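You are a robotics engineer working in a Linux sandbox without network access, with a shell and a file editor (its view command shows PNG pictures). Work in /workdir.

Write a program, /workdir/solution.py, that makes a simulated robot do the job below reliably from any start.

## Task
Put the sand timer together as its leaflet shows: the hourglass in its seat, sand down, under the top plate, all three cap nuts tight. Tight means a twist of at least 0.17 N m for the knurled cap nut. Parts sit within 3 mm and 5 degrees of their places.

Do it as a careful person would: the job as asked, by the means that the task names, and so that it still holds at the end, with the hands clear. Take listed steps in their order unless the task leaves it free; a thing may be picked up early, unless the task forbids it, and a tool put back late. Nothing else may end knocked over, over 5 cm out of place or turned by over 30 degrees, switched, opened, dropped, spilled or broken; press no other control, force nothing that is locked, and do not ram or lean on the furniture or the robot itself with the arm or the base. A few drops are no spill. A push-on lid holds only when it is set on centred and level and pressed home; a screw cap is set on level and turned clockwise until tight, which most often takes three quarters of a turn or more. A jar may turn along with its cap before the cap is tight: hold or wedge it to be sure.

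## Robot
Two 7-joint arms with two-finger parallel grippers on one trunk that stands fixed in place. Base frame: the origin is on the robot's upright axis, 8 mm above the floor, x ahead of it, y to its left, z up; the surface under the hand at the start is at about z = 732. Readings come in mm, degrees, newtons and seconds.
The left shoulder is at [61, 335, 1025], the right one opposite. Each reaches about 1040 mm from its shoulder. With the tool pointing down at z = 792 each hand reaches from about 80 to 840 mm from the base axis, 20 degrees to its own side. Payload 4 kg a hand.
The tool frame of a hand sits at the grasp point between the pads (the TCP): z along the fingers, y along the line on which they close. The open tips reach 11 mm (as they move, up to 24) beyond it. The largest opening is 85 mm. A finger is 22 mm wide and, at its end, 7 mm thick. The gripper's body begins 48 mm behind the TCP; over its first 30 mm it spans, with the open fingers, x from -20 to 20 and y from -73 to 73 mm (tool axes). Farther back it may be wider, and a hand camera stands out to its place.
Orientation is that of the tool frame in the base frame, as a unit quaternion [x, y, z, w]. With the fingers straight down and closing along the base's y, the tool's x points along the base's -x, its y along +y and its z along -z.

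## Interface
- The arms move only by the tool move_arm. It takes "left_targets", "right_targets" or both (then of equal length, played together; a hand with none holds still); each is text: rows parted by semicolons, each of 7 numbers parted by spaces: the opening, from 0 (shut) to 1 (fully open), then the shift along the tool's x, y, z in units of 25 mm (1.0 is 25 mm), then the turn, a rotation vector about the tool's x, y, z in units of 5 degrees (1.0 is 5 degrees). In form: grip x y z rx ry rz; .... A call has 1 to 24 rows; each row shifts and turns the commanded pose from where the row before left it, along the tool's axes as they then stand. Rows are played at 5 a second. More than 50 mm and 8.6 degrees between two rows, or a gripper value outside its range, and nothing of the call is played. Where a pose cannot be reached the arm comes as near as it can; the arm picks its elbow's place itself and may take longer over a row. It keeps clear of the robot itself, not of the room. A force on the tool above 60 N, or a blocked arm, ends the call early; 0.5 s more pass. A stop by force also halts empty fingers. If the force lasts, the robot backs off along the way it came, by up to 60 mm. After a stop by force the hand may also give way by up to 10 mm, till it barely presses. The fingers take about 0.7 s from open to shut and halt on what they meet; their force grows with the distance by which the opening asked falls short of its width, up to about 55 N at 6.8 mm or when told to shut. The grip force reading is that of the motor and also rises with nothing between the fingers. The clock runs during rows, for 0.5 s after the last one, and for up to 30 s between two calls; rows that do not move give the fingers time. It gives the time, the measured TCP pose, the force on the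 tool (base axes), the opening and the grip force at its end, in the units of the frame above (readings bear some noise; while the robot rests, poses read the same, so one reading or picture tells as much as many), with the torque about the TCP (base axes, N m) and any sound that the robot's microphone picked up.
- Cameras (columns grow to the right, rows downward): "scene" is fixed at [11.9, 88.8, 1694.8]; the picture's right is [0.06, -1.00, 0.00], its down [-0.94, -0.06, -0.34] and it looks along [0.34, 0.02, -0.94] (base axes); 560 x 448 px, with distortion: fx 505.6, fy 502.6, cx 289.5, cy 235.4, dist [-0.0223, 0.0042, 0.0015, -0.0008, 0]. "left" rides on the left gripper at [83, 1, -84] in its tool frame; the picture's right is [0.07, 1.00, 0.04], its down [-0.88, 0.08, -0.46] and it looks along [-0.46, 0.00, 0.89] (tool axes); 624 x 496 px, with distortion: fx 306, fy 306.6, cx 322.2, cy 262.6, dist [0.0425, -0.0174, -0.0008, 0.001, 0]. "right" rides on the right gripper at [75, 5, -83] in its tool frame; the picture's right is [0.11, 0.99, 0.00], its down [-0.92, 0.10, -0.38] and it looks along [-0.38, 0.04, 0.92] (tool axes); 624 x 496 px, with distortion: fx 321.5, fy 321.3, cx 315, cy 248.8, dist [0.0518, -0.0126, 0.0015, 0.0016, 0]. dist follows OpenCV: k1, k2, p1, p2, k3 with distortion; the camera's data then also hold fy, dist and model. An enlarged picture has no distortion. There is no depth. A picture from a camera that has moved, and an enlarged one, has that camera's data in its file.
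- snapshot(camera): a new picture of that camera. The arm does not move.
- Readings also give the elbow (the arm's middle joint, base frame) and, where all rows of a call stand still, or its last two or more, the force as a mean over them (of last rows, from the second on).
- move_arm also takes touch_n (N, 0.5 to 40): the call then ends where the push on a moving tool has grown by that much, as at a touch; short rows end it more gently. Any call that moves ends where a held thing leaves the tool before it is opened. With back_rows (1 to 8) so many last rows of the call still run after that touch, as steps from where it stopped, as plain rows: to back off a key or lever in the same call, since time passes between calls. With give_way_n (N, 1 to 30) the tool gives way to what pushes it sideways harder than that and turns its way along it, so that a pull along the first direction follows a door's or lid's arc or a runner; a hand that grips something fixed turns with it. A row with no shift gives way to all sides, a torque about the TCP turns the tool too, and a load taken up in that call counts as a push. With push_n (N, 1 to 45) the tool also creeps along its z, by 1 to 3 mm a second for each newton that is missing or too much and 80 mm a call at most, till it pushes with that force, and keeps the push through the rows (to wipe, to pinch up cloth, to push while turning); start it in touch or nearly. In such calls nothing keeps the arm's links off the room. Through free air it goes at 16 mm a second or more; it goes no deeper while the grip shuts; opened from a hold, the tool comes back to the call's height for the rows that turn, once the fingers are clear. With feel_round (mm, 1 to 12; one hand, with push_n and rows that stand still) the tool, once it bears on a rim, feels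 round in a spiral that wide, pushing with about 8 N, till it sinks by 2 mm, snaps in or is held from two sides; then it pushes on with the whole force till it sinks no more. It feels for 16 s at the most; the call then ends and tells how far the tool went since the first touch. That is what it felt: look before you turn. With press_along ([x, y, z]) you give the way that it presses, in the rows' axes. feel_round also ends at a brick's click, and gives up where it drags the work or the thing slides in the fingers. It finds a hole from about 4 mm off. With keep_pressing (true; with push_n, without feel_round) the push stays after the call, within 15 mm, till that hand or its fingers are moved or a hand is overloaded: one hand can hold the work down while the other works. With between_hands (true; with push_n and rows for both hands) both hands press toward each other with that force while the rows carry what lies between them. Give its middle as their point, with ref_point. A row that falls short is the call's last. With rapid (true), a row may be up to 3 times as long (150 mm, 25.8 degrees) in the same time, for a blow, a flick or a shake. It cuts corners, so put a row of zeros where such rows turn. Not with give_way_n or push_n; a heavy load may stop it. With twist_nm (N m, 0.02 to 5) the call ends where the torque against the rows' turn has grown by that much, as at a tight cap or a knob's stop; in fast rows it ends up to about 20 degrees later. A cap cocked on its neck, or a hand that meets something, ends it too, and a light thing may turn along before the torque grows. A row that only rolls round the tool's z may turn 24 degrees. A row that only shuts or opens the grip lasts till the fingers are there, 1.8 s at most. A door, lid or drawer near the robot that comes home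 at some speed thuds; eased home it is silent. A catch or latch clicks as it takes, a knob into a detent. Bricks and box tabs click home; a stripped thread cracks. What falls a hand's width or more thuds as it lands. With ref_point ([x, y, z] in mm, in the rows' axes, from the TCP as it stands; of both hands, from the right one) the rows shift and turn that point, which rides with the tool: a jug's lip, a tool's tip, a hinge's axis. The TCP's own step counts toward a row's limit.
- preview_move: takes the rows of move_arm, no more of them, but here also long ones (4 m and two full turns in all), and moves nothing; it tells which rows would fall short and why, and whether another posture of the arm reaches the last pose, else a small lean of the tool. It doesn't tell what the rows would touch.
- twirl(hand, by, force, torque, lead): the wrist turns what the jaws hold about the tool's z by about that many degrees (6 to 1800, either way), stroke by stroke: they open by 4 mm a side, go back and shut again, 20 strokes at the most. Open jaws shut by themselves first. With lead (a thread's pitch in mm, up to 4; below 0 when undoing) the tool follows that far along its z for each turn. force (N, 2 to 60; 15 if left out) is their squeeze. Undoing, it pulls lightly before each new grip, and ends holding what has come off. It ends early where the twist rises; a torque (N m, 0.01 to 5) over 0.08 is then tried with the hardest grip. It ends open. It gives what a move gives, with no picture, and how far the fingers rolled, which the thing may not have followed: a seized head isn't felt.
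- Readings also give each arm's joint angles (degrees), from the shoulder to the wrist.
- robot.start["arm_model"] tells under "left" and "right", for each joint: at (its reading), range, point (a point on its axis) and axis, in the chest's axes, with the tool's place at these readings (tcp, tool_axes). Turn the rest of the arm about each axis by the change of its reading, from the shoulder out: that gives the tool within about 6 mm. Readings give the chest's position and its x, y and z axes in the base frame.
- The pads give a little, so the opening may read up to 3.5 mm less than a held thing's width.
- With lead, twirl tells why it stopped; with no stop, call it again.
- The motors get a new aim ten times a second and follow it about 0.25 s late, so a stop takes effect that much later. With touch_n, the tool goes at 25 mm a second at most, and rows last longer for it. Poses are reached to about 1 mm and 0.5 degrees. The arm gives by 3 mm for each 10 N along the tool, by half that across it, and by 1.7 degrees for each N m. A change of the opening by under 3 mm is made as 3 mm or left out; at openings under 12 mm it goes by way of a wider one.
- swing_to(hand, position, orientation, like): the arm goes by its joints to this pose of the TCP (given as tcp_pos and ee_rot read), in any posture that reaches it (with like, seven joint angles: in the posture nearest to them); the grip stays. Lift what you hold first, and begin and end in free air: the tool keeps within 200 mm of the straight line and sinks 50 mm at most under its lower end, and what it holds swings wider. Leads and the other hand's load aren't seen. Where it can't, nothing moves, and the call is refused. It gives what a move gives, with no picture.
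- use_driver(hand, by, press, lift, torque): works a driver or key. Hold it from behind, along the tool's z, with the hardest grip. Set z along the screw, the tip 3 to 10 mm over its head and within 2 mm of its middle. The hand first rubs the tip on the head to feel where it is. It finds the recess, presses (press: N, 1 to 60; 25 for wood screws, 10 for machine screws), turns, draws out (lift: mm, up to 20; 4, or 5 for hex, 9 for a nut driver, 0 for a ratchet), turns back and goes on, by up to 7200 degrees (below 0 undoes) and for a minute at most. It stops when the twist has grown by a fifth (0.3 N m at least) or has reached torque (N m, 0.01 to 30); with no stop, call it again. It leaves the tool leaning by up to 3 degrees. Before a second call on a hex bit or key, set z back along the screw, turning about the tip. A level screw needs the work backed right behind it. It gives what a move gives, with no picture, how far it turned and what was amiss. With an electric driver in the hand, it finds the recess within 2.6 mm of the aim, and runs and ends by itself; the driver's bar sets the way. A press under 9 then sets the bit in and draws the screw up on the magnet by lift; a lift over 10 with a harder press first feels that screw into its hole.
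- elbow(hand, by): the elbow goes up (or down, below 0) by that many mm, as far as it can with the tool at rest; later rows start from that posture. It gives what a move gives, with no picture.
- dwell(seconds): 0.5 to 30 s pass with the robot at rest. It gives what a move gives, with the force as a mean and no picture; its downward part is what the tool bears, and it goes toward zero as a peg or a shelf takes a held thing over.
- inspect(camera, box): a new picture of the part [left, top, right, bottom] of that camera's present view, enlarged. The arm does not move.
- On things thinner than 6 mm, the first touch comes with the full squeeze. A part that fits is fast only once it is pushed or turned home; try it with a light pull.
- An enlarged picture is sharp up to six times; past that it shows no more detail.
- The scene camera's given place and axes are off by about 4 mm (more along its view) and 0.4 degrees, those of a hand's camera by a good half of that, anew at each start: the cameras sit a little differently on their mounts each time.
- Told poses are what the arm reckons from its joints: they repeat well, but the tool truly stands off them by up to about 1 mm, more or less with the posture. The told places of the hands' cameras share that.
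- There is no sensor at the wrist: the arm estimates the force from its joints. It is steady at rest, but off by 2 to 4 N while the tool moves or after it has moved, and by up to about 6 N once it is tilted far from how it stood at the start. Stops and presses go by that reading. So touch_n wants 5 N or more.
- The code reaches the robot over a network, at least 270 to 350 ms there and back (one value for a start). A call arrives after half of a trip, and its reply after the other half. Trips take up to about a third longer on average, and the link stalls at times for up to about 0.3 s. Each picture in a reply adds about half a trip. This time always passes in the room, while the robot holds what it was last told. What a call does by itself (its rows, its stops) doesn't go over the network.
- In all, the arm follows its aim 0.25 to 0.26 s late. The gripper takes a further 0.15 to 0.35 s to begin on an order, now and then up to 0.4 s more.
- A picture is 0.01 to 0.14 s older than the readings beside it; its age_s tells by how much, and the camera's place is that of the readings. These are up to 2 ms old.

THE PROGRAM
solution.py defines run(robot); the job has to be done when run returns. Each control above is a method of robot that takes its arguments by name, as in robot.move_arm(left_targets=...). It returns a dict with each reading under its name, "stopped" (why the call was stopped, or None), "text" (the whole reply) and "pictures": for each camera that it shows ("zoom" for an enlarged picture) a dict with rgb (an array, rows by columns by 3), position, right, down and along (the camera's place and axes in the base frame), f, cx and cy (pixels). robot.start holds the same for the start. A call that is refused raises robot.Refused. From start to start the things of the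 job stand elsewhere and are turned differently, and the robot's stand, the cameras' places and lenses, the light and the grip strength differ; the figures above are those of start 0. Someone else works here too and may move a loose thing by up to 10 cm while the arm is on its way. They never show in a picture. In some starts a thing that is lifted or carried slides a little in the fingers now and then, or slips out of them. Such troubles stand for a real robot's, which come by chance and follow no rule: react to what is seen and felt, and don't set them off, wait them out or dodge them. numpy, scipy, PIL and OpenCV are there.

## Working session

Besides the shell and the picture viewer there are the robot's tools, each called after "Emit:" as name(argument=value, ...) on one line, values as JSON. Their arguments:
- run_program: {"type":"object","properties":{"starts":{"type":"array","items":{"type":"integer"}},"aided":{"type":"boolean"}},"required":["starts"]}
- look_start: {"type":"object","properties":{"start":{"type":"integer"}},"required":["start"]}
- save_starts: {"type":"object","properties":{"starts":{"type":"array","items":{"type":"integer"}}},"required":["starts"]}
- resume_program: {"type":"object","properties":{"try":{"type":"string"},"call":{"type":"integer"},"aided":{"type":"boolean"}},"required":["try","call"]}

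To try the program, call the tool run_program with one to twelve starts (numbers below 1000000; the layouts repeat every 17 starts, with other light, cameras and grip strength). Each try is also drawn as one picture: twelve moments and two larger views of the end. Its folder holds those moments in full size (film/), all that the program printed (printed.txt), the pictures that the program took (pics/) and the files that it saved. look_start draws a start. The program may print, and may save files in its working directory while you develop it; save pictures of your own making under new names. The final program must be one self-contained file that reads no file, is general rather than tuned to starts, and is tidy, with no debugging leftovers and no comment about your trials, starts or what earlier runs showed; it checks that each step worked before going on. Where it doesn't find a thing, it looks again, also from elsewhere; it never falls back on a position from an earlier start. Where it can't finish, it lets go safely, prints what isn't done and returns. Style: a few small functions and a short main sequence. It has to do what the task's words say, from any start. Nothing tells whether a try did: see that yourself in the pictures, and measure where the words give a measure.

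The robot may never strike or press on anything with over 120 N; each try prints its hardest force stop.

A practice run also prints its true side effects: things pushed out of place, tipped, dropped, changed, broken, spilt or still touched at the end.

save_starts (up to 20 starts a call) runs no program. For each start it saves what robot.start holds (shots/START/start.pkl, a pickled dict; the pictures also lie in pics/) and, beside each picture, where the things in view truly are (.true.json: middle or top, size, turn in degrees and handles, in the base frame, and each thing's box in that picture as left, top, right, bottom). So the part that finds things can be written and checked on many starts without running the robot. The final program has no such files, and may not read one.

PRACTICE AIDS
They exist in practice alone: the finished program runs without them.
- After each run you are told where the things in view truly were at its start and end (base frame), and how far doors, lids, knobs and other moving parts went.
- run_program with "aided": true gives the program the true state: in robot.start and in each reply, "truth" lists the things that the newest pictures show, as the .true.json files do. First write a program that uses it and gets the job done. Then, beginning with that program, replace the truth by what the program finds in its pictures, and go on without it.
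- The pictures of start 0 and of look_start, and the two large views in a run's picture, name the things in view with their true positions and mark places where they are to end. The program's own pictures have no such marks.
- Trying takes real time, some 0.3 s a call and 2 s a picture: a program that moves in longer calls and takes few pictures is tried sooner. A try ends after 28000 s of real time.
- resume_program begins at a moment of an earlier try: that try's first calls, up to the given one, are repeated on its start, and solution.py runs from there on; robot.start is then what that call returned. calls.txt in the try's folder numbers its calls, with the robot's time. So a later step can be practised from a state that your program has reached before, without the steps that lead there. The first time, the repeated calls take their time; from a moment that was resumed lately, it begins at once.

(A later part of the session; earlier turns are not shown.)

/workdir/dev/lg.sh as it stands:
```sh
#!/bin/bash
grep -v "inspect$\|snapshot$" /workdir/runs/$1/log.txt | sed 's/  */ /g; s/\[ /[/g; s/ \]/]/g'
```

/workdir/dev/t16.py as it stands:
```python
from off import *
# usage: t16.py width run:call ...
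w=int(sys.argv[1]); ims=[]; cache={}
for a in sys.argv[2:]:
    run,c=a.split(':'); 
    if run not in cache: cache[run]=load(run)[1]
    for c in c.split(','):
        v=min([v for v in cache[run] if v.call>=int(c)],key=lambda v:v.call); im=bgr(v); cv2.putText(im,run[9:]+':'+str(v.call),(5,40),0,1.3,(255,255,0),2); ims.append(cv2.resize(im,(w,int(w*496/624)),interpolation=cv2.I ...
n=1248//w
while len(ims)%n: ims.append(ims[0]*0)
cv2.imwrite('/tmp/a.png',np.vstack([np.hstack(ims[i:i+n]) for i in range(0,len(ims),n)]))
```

```bash
cd /workdir; dev/lg.sh 023_start38 | grep -A4 "rolled" | grep -v ERR | cut -c1-300; cat dev/t17.py; cat dev/off.py; cat dev/replay.py
```

```text
364 tighten>screw r t956 [456.4, -172.5, 932.2] h-158.0 l-0.9 F [-0.2, -0.4, -0.5] w 34.0 0.1 q7 -151.9 ez 1388.9 fingers rolled: 900.0 strokes: 6
365 tighten>gap_under_nut r t962 [454.4, -173.6, 965.1] h6.0 l-0.5 F [-0.6, -0.5, 0.2] w 34.0 0.0 q7 -8.5 ez 1418.1
366 tighten>gap_under_nut r t963 [454.8, -173.9, 964.8] h22.1 l0.0 F [0.4, -0.4, -0.1] w 34.0 0.1 q7 6.4 ez 1418.9
 FIT frame 1 q0.83 d [3.65 1.04 0.] [0. 0. -0.14] at [481.35 -209.08 738.7] 1.9 s1.082
 FIT cap nut 1 q1.00 d [-0. -0.14 -0.21] [0. 0. -0.] at [-21.69 37.65 168.83] -159.3 s1.082
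--
372 tighten>screw r t1033 [457.3, -171.4, 932.9] h-158.4 l0.3 F [-0.9, 0.4, -0.7] w 34.0 0.1 q7 -152.1 ez 1384.9 fingers rolled: 900.0 strokes: 6
373 tighten>gap_under_nut r t1039 [458.6, -172.5, 964.0] h5.8 l-0.3 F [0.7, 0.3, 1.0] w 34.0 0.1 q7 -8.7 ez 1417.1
374 tighten>gap_under_nut r t1040 [458.4, -172.1, 963.5] h22.3 l-0.4 F [0.9, 0.7, -0.3] w 34.0 0.0 q7 6.0 ez 1417.0
 FIT frame 1 q0.71 d [-0.9 0.68 0.] [0. 0. -1.57] at [480.43 -208.42 738.7] 0.3 s1.082
 FIT cap nut 1 q0.97 d [-0.01 -0.11 -2.18] [0. 0. -0.] at [-21.71 37.75 166.65] -160.9 s1.082
--
380 tighten>screw r t1064 [456.9, -170.1, 931.8] h-88.9 l-0.2 F [-0.1, 1.0, 0.0] w 33.2 0.0 q7 -93.3 ez 1402.8 fingers rolled: 161.0 strokes: 3 stopped: the twist at the wrist rose to the torque asked for
381 tighten>gap_under_nut r t1068 [458.4, -170.5, 962.5] h21.8 l-0.1 F [0.1, -0.4, -1.2] w 33.2 0.0 q7 4.3 ez 1417.1
 FIT frame 1 q0.74 d [-1.31 0.56 0.] [0. 0. -1.29] at [479.12 -207.88 738.7] -1.0 s1.082
 FIT cap nut 1 q1.00 d [-0.01 0.05 -1.07] [0. 0. -0.] at [-21.69 37.71 165.58] -162.2 s1.082
384 tighten>let_go>jaws l t1072 [522.9, -198.4, 827.5] h-107.2 l64.9 F [-2.7, 0.4, 0.5] w 21.2 0.0 q7 112.7 ez 1127.2
--
493 tighten>screw r t1349 [456.7, -244.3, 933.3] h-147.8 l0.6 F [0.1, -0.2, 0.3] w 34.4 0.0 q7 -148.7 ez 1415.0 fingers rolled: 880.0 strokes: 6
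494 tighten>gap_under_nut r t1354 [456.3, -244.7, 964.7] h12.6 l0.1 F [-0.2, 0.2, 0.5] w 34.4 0.0 q7 -1.3 ez 1425.1
 FIT frame 1 q0.95 d [0.42 -0.01 0.] [0. 0. -0.01] at [479.66 -207.37 738.7] -1.2 s1.082
 FIT cap nut 1 q1.00 d [-0.02 -0.04 -2.] [0. 0. 0.] at [-21.62 -37.4 167.03] -168.2 s1.082
497 tighten>creep r t1357 [457.4, -243.9, 950.1] h12.4 l0.1 F [0.1, -0.3, 0.9] w 34.4 0.1 q7 -1.7 ez 1422.1
--
500 tighten>screw r t1425 [456.8, -244.5, 931.7] h-167.3 l-0.0 F [0.6, -0.3, 0.0] w 34.4 0.0 q7 -160.1 ez 1408.1 fingers rolled: 900.0 strokes: 6
501 tighten>gap_under_nut r t1430 [457.2, -244.2, 962.4] h-3.7 l-0.1 F [-0.5, 0.2, -0.1] w 34.4 0.0 q7 -13.3 ez 1424.0
502 tighten>gap_under_nut r t1431 [457.1, -243.9, 962.2] h12.7 l-0.0 F [-0.1, -0.5, -0.4] w 34.4 0.0 q7 1.7 ez 1424.1
 FIT frame 1 q0.96 d [-0.42 -0.03 0.] [0. 0. -0.09] at [479.24 -207.39 738.7] -1.3 s1.082
 FIT cap nut 1 q1.00 d [-0.02 -0.02 -2.06] [0. 0. 0.] at [-21.61 -37.38 164.98] -168.3 s1.082
--
508 tighten>screw r t1455 [456.6, -244.1, 930.7] h-125.9 l-0.2 F [0.8, -0.3, -0.8] w 34.4 0.0 q7 -122.5 ez 1413.0 fingers rolled: 164.0 strokes: 3 stopped: the twist at the wrist rose to the torque asked for
509 tighten>gap_under_nut r t1460 [456.3, -244.7, 960.4] h12.7 l-0.1 F [-0.6, -1.3, -0.3] w 34.4 0.0 q7 2.8 ez 1424.1
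 FIT frame 1 q0.96 d [-0.02 0.47 0.] [0. 0. 0.19] at [479.23 -206.92 738.7] -1.1 s1.082
 FIT cap nut 1 q1.00 d [-0.01 -0.01 -0.37] [0. 0. 0.] at [-21.6 -37.37 164.61] -168.1 s1.082
512 tighten>let_go>jaws l t1463 [452.1, -159.7, 827.7] h-60.9 l65.3 F [-2.4, 1.4, -0.4] w 21.2 0.1 q7 -36.4 ez 1216.0
--
1116 tighten>screw r t2764 [522.9, -206.9, 932.1] h-91.5 l-0.6 F [0.1, 0.4, 0.1] w 34.4 0.0 q7 -97.5 ez 1390.9 fingers rolled: 900.0 strokes: 6
1117 tighten>gap_under_nut r t2770 [522.6, -206.3, 963.7] h72.3 l-0.2 F [1.2, 0.1, 0.7] w 34.4 0.0 q7 47.5 ez 1395.0
1118 tighten>gap_under_nut r t2771 [522.5, -206.7, 964.0] h88.2 l-0.1 F [0.6, 0.9, 0.2] w 34.4 0.2 q7 62.1 ez 1392.9
 FIT frame 1 q0.90 d [0.13 0.19 0.] [0. 0. -0.11] at [479.85 -206.6 738.7] -1.5 s1.082
 FIT cap nut 1 q1.00 d [-0.01 -0.1 -1.71] [0. 0. 0.] at [43.03 0.01 166.43] -91.5 s1.082
--
1124 tighten>screw r t2839 [523.1, -207.5, 930.5] h-91.9 l-0.3 F [0.4, 0.2, 0.7] w 34.4 0.1 q7 -95.9 ez 1387.8 fingers rolled: 900.0 strokes: 6
1125 tighten>gap_under_nut r t2845 [523.1, -207.9, 961.8] h64.7 l-0.3 F [1.6, -0.3, 0.5] w 34.4 0.1 q7 43.0 ez 1396.0
1126 tighten>gap_under_nut r t2846 [522.9, -207.2, 961.1] h88.5 l-0.2 F [-0.2, 1.0, -0.2] w 34.4 0.0 q7 64.1 ez 1394.0
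 FIT frame 1 q0.90 d [0.13 0.07 0.] [0. 0. 0.05] at [479.98 -206.54 738.7] -1.5 s1.082
 FIT cap nut 1 q1.00 d [-0.02 -0.03 -1.99] [0. 0. 0.] at [43. 0.03 164.44] -91.5 s1.082
--
1132 tighten>screw r t2870 [523.2, -207.2, 929.3] h-32.6 l-0.1 F [0.1, -0.8, 0.5] w 34.0 0.1 q7 -42.8 ez 1392.0 fingers rolled: 172.0 strokes: 3 stopped: the twist at the wrist rose to the torque asked for
1133 tighten>gap_under_nut r t2874 [523.1, -207.6, 959.5] h88.7 l-0.1 F [1.2, 0.7, 0.4] w 34.0 0.0 q7 65.0 ez 1394.9
 FIT frame 1 q0.94 d [0.06 0.09 0.] [0. 0. 0.16] at [480.04 -206.46 738.7] -1.3 s1.082
 FIT cap nut 1 q1.00 d [-0.01 -0.03 -0.41] [0. 0. 0.] at [42.98 0.03 164.03] -91.3 s1.082
1136 tighten>let_go>jaws l t2877 [453.1, -158.9, 827.4] h-60.9 l65.0 F [-2.7, 2.2, 1.1] w 21.2 0.1 q7 -37.0 ez 1216.0
--
1160 r t2936 [460.2, -168.3, 931.7] h8.7 l-0.1 F [1.5, -0.1, -0.6] w 34.0 0.1 q7 -14.8 ez 1409.9 fingers rolled: 11.0 strokes: 2 stopped: the twist at the wrist rose to the torque asked for
1161 r t2938 [459.2, -169.1, 990.9] h22.3 l0.2 F [0.9, -0.1, -0.9] w 34.0 0.1 q7 -2.1 ez 1421.0
AFTER [([481.0, -207.0, 824.0], 149.0), ([524.0, -208.0, 911.0], -112.0), ([458.0, -244.0, 911.0], -175.0), ([460.0, -169.0, 911.0], 115.0)]
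1163 let_go>jaws l t2941 [527.9, -195.8, 827.1] h-111.3 l65.4 F [-1.5, 2.1, 0.8] w 21.2 0.1 q7 112.3 ez 1118.1
1164 let_go l t2944 [557.5, -119.7, 864.6] h-111.2 l65.4 F [-0.6, 1.2, 1.3] w 21.2 0.0 q7 111.5 ez 1145.9
--
1184 r t2996 [459.6, -242.7, 930.4] h12.6 l-0.2 F [1.0, -0.8, 0.2] w 34.4 0.1 q7 -0.9 ez 1417.0 fingers rolled: 0.0 strokes: 2 stopped: the twist at the wrist rose to the torque asked for
1185 r t2998 [458.7, -243.5, 990.3] h12.5 l-0.1 F [1.0, 1.1, -0.5] w 34.4 0.0 q7 -0.5 ez 1428.2
AFTER [([482.0, -206.0, 824.0], 148.0), ([525.0, -208.0, 911.0], -113.0), ([459.0, -243.0, 911.0], -180.0), ([461.0, -168.0, 911.0], 115.0)]
1187 let_go>jaws l t3001 [455.9, -158.6, 827.4] h-61.8 l64.7 F [-1.6, 1.4, -0.2] w 21.2 0.0 q7 -35.2 ez 1221.7
1188 let_go l t3004 [416.9, -86.4, 865.4] h-61.7 l64.8 F [-1.8, 2.1, 0.2] w 21.2 0.0 q7 -30.3 ez 1255.1
--
1208 r t3057 [524.8, -207.2, 930.3] h87.2 l0.2 F [0.7, 0.9, 1.2] w 34.4 0.2 q7 63.7 ez 1387.0 fingers rolled: 0.0 strokes: 2 stopped: the twist at the wrist rose to the torque asked for
1209 r t3059 [525.1, -207.8, 989.4] h87.6 l0.0 F [1.1, -0.8, -0.5] w 34.4 0.0 q7 65.2 ez 1399.1
AFTER [([482.0, -206.0, 824.0], 148.0), ([525.0, -208.0, 911.0], -115.0), ([459.0, -242.0, 911.0], 180.0), ([462.0, -167.0, 911.0], 115.0)]
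1211 let_go>jaws l t3062 [456.2, -157.5, 826.7] h-62.4 l64.9 F [-1.4, 2.0, 0.7] w 21.2 0.1 q7 -35.7 ez 1218.0
1212 let_go l t3065 [418.4, -85.1, 864.7] h-62.3 l65.0 F [-1.6, 1.3, 0.7] w 21.2 0.0 q7 -30.7 ez 1249.9
from off import *
from replay import cases
# usage: t17.py width maxq runs
w=int(sys.argv[1]); ims=[]
seen=set()
for run in sys.argv[3:]:
    for e,part,views,scene in cases(run):
        if (run,e["calls"][0]) in seen: continue
        seen.add((run,e["calls"][0]))
        if len(ims)<int(os.environ.get("N",9)) and len(views)==1 and e['q']<float(sys.argv[2]) and (e['index']>0 or e['kind']=='frame'):
            q=S.fit(part,views,scene,*e['args'],**e['kw']); print(run,e['calls'],e['kind'],e['held'],'%.2f %.2f'%(e['q'],q))
            im=draw(views[0],[part],scene); cv2.putText(im,run[9:]+':'+str(e['calls'][0]),(5,40),0,1.3,(255,255,0),2); ims.append(cv2.resize(im,(w,int(w*496/624)),interpolation=cv2.INTER_AREA))
n=1248//w
while len(ims)%n: ims.append(ims[0]*0)
cv2.imwrite('/tmp/a.png',np.vstack([np.hstack(ims[i:i+n]) for i in range(0,len(ims),n)]))
import pickle,glob,os,sys,cv2,numpy as np,json
sys.path.insert(0,'/workdir/dev')
from mont import mont
from truth import truth
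def build(parts=None):
    files=sorted(glob.glob('/workdir/dev/p[0-9]*.py'))
    src=''.join(open(f).read() for f in files)
    open('/workdir/dev/S.py','w').write(src)
build()
import S
np.set_printoptions(precision=2, suppress=True, linewidth=200)
class Fake: pass
def load(run):
    """returns arms, list of (call index, name, View)"""
    run='/workdir/runs/'+run
    rec=pickle.load(open(run+'/rec.pkl','rb'))
    ims={}
    for f in sorted(glob.glob(run+'/pics/*.png')):
        if 'scene' in f: continue
        im=cv2.imread(f)[:,:,::-1].copy(); ims[int(im.sum())]=(im,f)
    def fill(r):
        for c,p in list(r['pictures'].items()):
            if c!='scene': p['rgb'],p['file']=ims.get(p['rgb'],(np.zeros((496,624,3),np.uint8),None))
    fill(rec[0][2]); rb=Fake(); rb.start=rec[0][2]
    arms={s:S.Arm(rb,s) for s in ('left','right')}; out=[]
    for i,(n,kw,r) in enumerate(rec[1:],1):
        if isinstance(r,str): continue
        if 't' in r:
            for a in arms.values(): a.reading=r
        if n in('snapshot','inspect'):
            fill(r); p=r['pictures'].get('zoom') or r['pictures'][kw['camera']]
            v=S.View(p,arms[kw['camera']]); v.call=i; v.kind=n; v.file=p['file']; out.append(v)
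    return arms,out
RUNS=['013_start0']+['014_start%d'%s for s in (18,19,21,22,24,25,26,28,30,31,32,33)]
def start_of(run): return int(run.split('start')[1])
def bgr(v): return np.ascontiguousarray(np.clip(v.rgb,0,255).astype(np.uint8)[:,:,::-1])
def gt(r):
    s=start_of(r)%17; T={}
    for t in truth(s)+truth(s+17): T[(t['name'],tuple(np.round(np.array(t['centre'][:2])/8)))]=t
    out={'nut':[], 'leaflet':[]}
    for t in T.values():
        n=t['name']; c=np.array(t['centre'],float); z=t['foot_top_z'] if 'foot_top_z' in t else [0,0]; c[2]=z[0]
        if 'timer frame' in n: out['frame']=(c,t['yaw']+90,(z[1]-z[0])/158.5)
        elif n=='hourglass': out['hourglass']=(c,0)
        elif 'top plate' in n: out['plate']=(c-8*S.toward(t['yaw']+90),t['yaw']+90)
        elif 'cap nut' in n: out['nut'].append(c)
        elif 'leaflet' in n: out['leaflet'].append((c,t['yaw'],t['size']))
    return out
def draw(v,parts,scene=None,reach=1.2):
    im=bgr(v); cov=v.cover(scene or parts)
    for p in parts:
        pts,n,e,f,tol=S.match_edges(p,v,cov,reach); px=v.project(p.at(pts)); err=((px-e)*n).sum(1)/tol
        for a,b,ff,er in zip(px,e,f,err):
            cv2.circle(im,tuple(np.round(a).astype(int)),1,(0,255,0) if ff and abs(er)<2.5 else (0,0,255) if not ff else (255,0,255),-1)
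    return im
"""replay a run with its own solution.py; dump inputs of each fit -> fits.pkl"""
import pickle,glob,os,sys,cv2,numpy as np,types
def replay(run):
    d='/workdir/runs/'+run
    if os.path.exists(d+'/fits.pkl'): return pickle.load(open(d+'/fits.pkl','rb'))
    rec=pickle.load(open(d+'/rec.pkl','rb')); ims={}
    for f in sorted(glob.glob(d+'/pics/*.png')):
        im=cv2.imread(f)[:,:,::-1].copy(); ims[int(im.sum())]=im
    def fill(r):
        for c,p in r['pictures'].items(): p['rgb']=ims.get(p['rgb'],np.zeros((496,624,3),np.uint8))
        return r
    class R:
        class Refused(Exception): pass
        start=fill(rec[0][2]); i=0
        def __getattr__(s,n):
            def call(**kw):
                R.i+=1; assert rec[R.i][0]==n,(R.i,n,rec[R.i][0])
                if isinstance(rec[R.i][2],str): raise R.Refused(rec[R.i][2])
                return fill(rec[R.i][2])
            return call
    M=types.ModuleType('M'); sys.modules['M']=M
    exec(open(d+'/solution.py').read().split('# ======== debugging')[0],M.__dict__)
    init=M.View.__init__
    def vi(s,*a): init(s,*a); s.call=R.i
    M.View.__init__=vi; out=[]; f0=M.fit
    def fit(part,views,scene,*a,**k):
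        e=dict(kind=part.kind.name,held=isinstance(part.carrier,M.Arm),on=isinstance(part.carrier,M.Part),calls=[v.call for v in views],err={v.arm.side:v.arm.camera_error for v in views},args=a,kw=k,index=[p is part for p in scene].index(True),
               scene=[(p.kind.name,p.pose,p.scale,p.carrier is part) for p in scene])
        e['q']=f0(part,views,scene,*a,**k); e['after']=part.pose; out.append(e); return e['q']
    M.fit=fit; M.print=lambda *a:None
    try: M.run(R())
    except Exception as e: print(run,'replay ended',repr(e))
    pickle.dump(out,open(d+'/fits.pkl','wb')); return out
def cases(run):
    import off; S=off.S; F=replay(run); arms,V=off.load(run); V={v.call:v for v in V}
    K={k.name:k for k in (S.FRAME,S.HOURGLASS,S.PLATE,S.NUT)}
    for e in F:
        for s,er in e['err'].items(): arms[s].camera_error=er
        scene=[S.Part(K[n],p,s) for n,p,s,r in e['scene']]; part=scene[e['index']]
        for p,x in zip(scene,e['scene']):
            if x[3]: p.hand_to(part)
        yield e,part,[V[c] for c in e['calls']],scene
if __name__=='__main__':
    for r in sys.argv[1:]: print(r,len(replay(r)))
```

```bash
cd /workdir/dev; python3 t16.py 416 023_start38:91,144,283,412,534,683 && echo ok
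```

```text
ok
```

View /tmp/a.png

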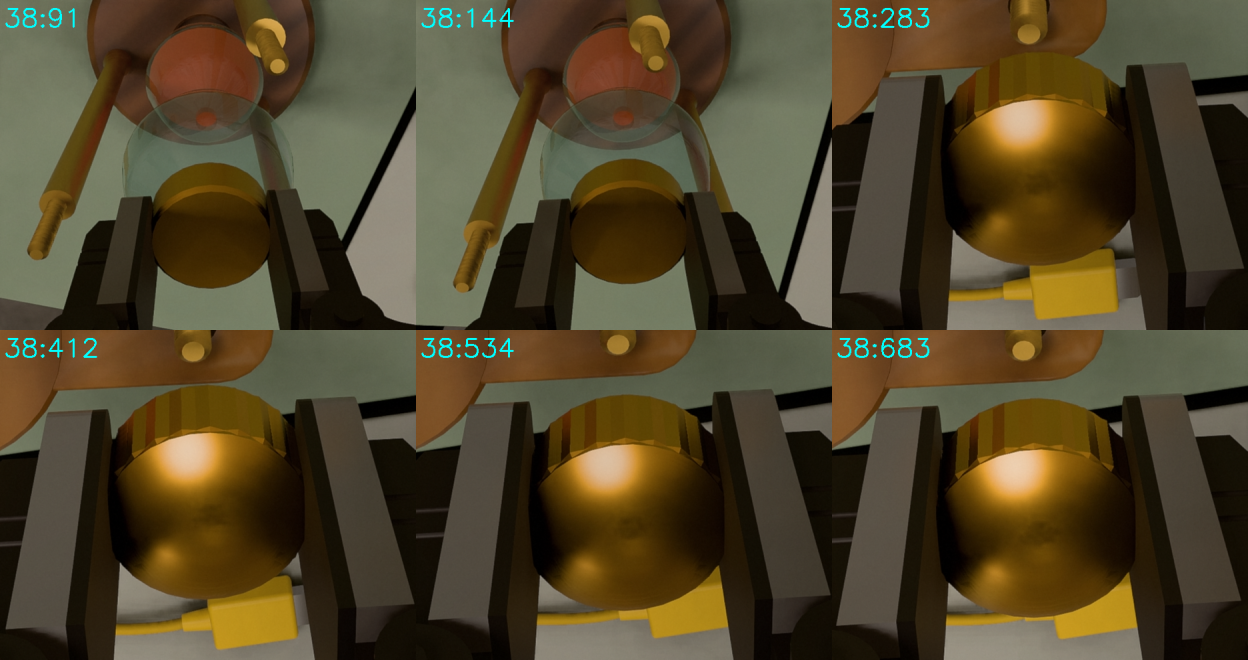

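```bash
cd /workdir; for r in runs/02[03]_* runs/019* runs/017*; do grep -H "FIT.* 1 q0\.[0-7]" $r/log.txt | sed 's/  */ /g; s/runs.//; s/.log.txt//' | cut -c1-130; done | awk '{k=$1 $3 $4 $5; c[k]++; if (c[k]<=4) print}' | head -90
```

```text
020_start36: FIT hourglass held 1 q0.63 d [-0.42 -0.04 -0.26] [ 0.09 -1.01 -0. ] at [ -0.74 -0.73 135.64] 136.8 s0.966
020_start36: FIT hourglass held 1 q0.60 d [-0.15 0.07 -0.19] [-0.13 0.14 0. ] at [ -0.6 -0.66 135.83] 136.9 s0.966
020_start36: FIT hourglass held 1 q0.63 d [-0.16 -0.01 -0.19] [ 0.03 0.12 -0. ] at [ -0.44 -0.67 136.03] 136.8 s0.966
020_start36: FIT hourglass held 1 q0.59 d [-0.19 -0.08 -0.22] [0.17 0.22 0. ] at [ -0.25 -0.75 136.25] 137.3 s0.966
020_start39: FIT cap nut 1 q0.00 d [0. 0. 0.] [0. 0. 0.] at [ 415.38 -323.5 748.7 ] 180.0 s0.980
020_start42: FIT top plate 1 q0.03 d [ 1.35 -1.95 0. ] [ 0. 0. -2.37] at [415.11 201.5 746. ] -155.9 s1.023
020_start42: FIT cap nut 1 q0.78 d [ 0.01 -0.04 -2.23] [0. 0. 0.] at [-20.56 35.53 156.09] 173.1 s1.023
020_start43: FIT hourglass held 1 q0.73 d [-1.01 0.08 -0.44] [-0.15 0.17 0. ] at [ 0.44 0.23 142.29] -96.3 s0.979
020_start43: FIT top plate 1 q0.52 d [-1.71 -1.58 0. ] [ 0. 0. -0.04] at [482.28 115.88 751.6 ] 167.9 s0.979
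020_start43: FIT top plate 1 q0.48 d [-0.95 1.7 0. ] [ 0. 0. -0.57] at [481.31 116.13 751.6 ] -72.6 s0.979
020_start43: FIT top plate 1 q0.46 d [-1.01 1.34 0. ] [ 0. 0. -0.65] at [481.41 116.05 751.6 ] -72.7 s0.979
020_start45: FIT top plate held 1 q0.40 d [-1.57 0.72 0.01] [ 0.03 -0.14 0.58] at [42.98 1.38 26.16] 99.8 s1.031
020_start45: FIT cap nut 1 q0.00 d [0. 0. 0.] [0. 0. 0.] at [ 41.23 0. 160.81] 67.0 s1.031
020_start45: FIT cap nut held 1 q0.64 d [ 1.83 -0.4 0. ] [0. 0. 0.] at [-1.7 0.08 26.79] 66.5 s1.031
020_start45: FIT cap nut held 1 q0.07 d [-0.58 0.06 0. ] [0. 0. 0.] at [-1.17 0.22 39.5 ] 67.1 s1.031
023_start38: FIT hourglass held 1 q0.53 d [-0.92 -0.02 -0.64] [ 0.06 -0.35 0. ] at [ 0.25 0.34 153.84] -155.2 s1.082
023_start38: FIT hourglass held 1 q0.54 d [-0.2 0.09 -0.27] [-0.22 -0.89 0. ] at [ -0.02 -0.72 153.74] -165.6 s1.082
023_start38: FIT cap nut held 1 q0.65 d [-0.15 -0.15 0. ] [0. 0. 0.] at [-0.09 -0.14 27. ] -87.5 s1.082
023_start38: FIT frame 1 q0.71 d [-0.9 0.68 0. ] [ 0. 0. -1.57] at [ 480.43 -208.42 738.7 ] 0.3 s1.082
023_start38: FIT frame 1 q0.74 d [-1.31 0.56 0. ] [ 0. 0. -1.29] at [ 479.12 -207.88 738.7 ] -1.0 s1.082
023_start38: FIT cap nut held 1 q0.76 d [-0.11 0.22 0. ] [ 0. -0. 0.] at [ 0.02 -0.07 27.4 ] -91.2 s1.082
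023_start38: FIT cap nut held 1 q0.65 d [-0.15 0.14 0. ] [ 0. -0. 0.] at [ 0.17 0.07 27.6 ] -90.4 s1.082
023_start38: FIT cap nut held 1 q0.51 d [ 1.2 -0. 0. ] [ 0. -0. 0.] at [-1.83 -0.29 26.99] -91.2 s1.082
017_start3: FIT frame 1 q0.79 d [-0.2 0.07 0. ] [0. 0. 0.92] at [469.48 -15.3 741.48] -7.3 s0.992
017_start3: FIT frame 1 q0.79 d [-0.24 -0.35 0. ] [ 0. 0. -0.08] at [469.19 -15.62 741.48] -7.4 s0.992
017_start3: FIT frame 1 q0.78 d [-0.33 -0.28 0. ] [ 0. 0. -0.44] at [468.83 -15.85 741.48] -7.8 s0.992
017_start34: FIT top plate 1 q0.43 d [-0.45 0.09 0. ] [ 0. 0. -0.04] at [327.05 317.6 733.55] 86.9 s1.058
017_start34: FIT top plate 1 q0.39 d [ 0.03 -0.22 0. ] [0. 0. 0.08] at [327.25 317.65 733.55] 87.0 s1.058
017_start34: FIT top plate 1 q0.79 d [0.36 0.46 0. ] [ 0. 0. -0.09] at [327.56 317.56 733.55] 86.9 s1.058
017_start34: FIT top plate 1 q0.47 d [-0.14 0.35 0. ] [0. 0. 0.08] at [327.2 317.44 733.55] 87.0 s1.058
017_start35: FIT cap nut held 1 q0.37 d [ 1.29 -0.25 0. ] [ 0. 0. -0.] at [-0.89 -0.16 26. ] -165.0 s0.956
```

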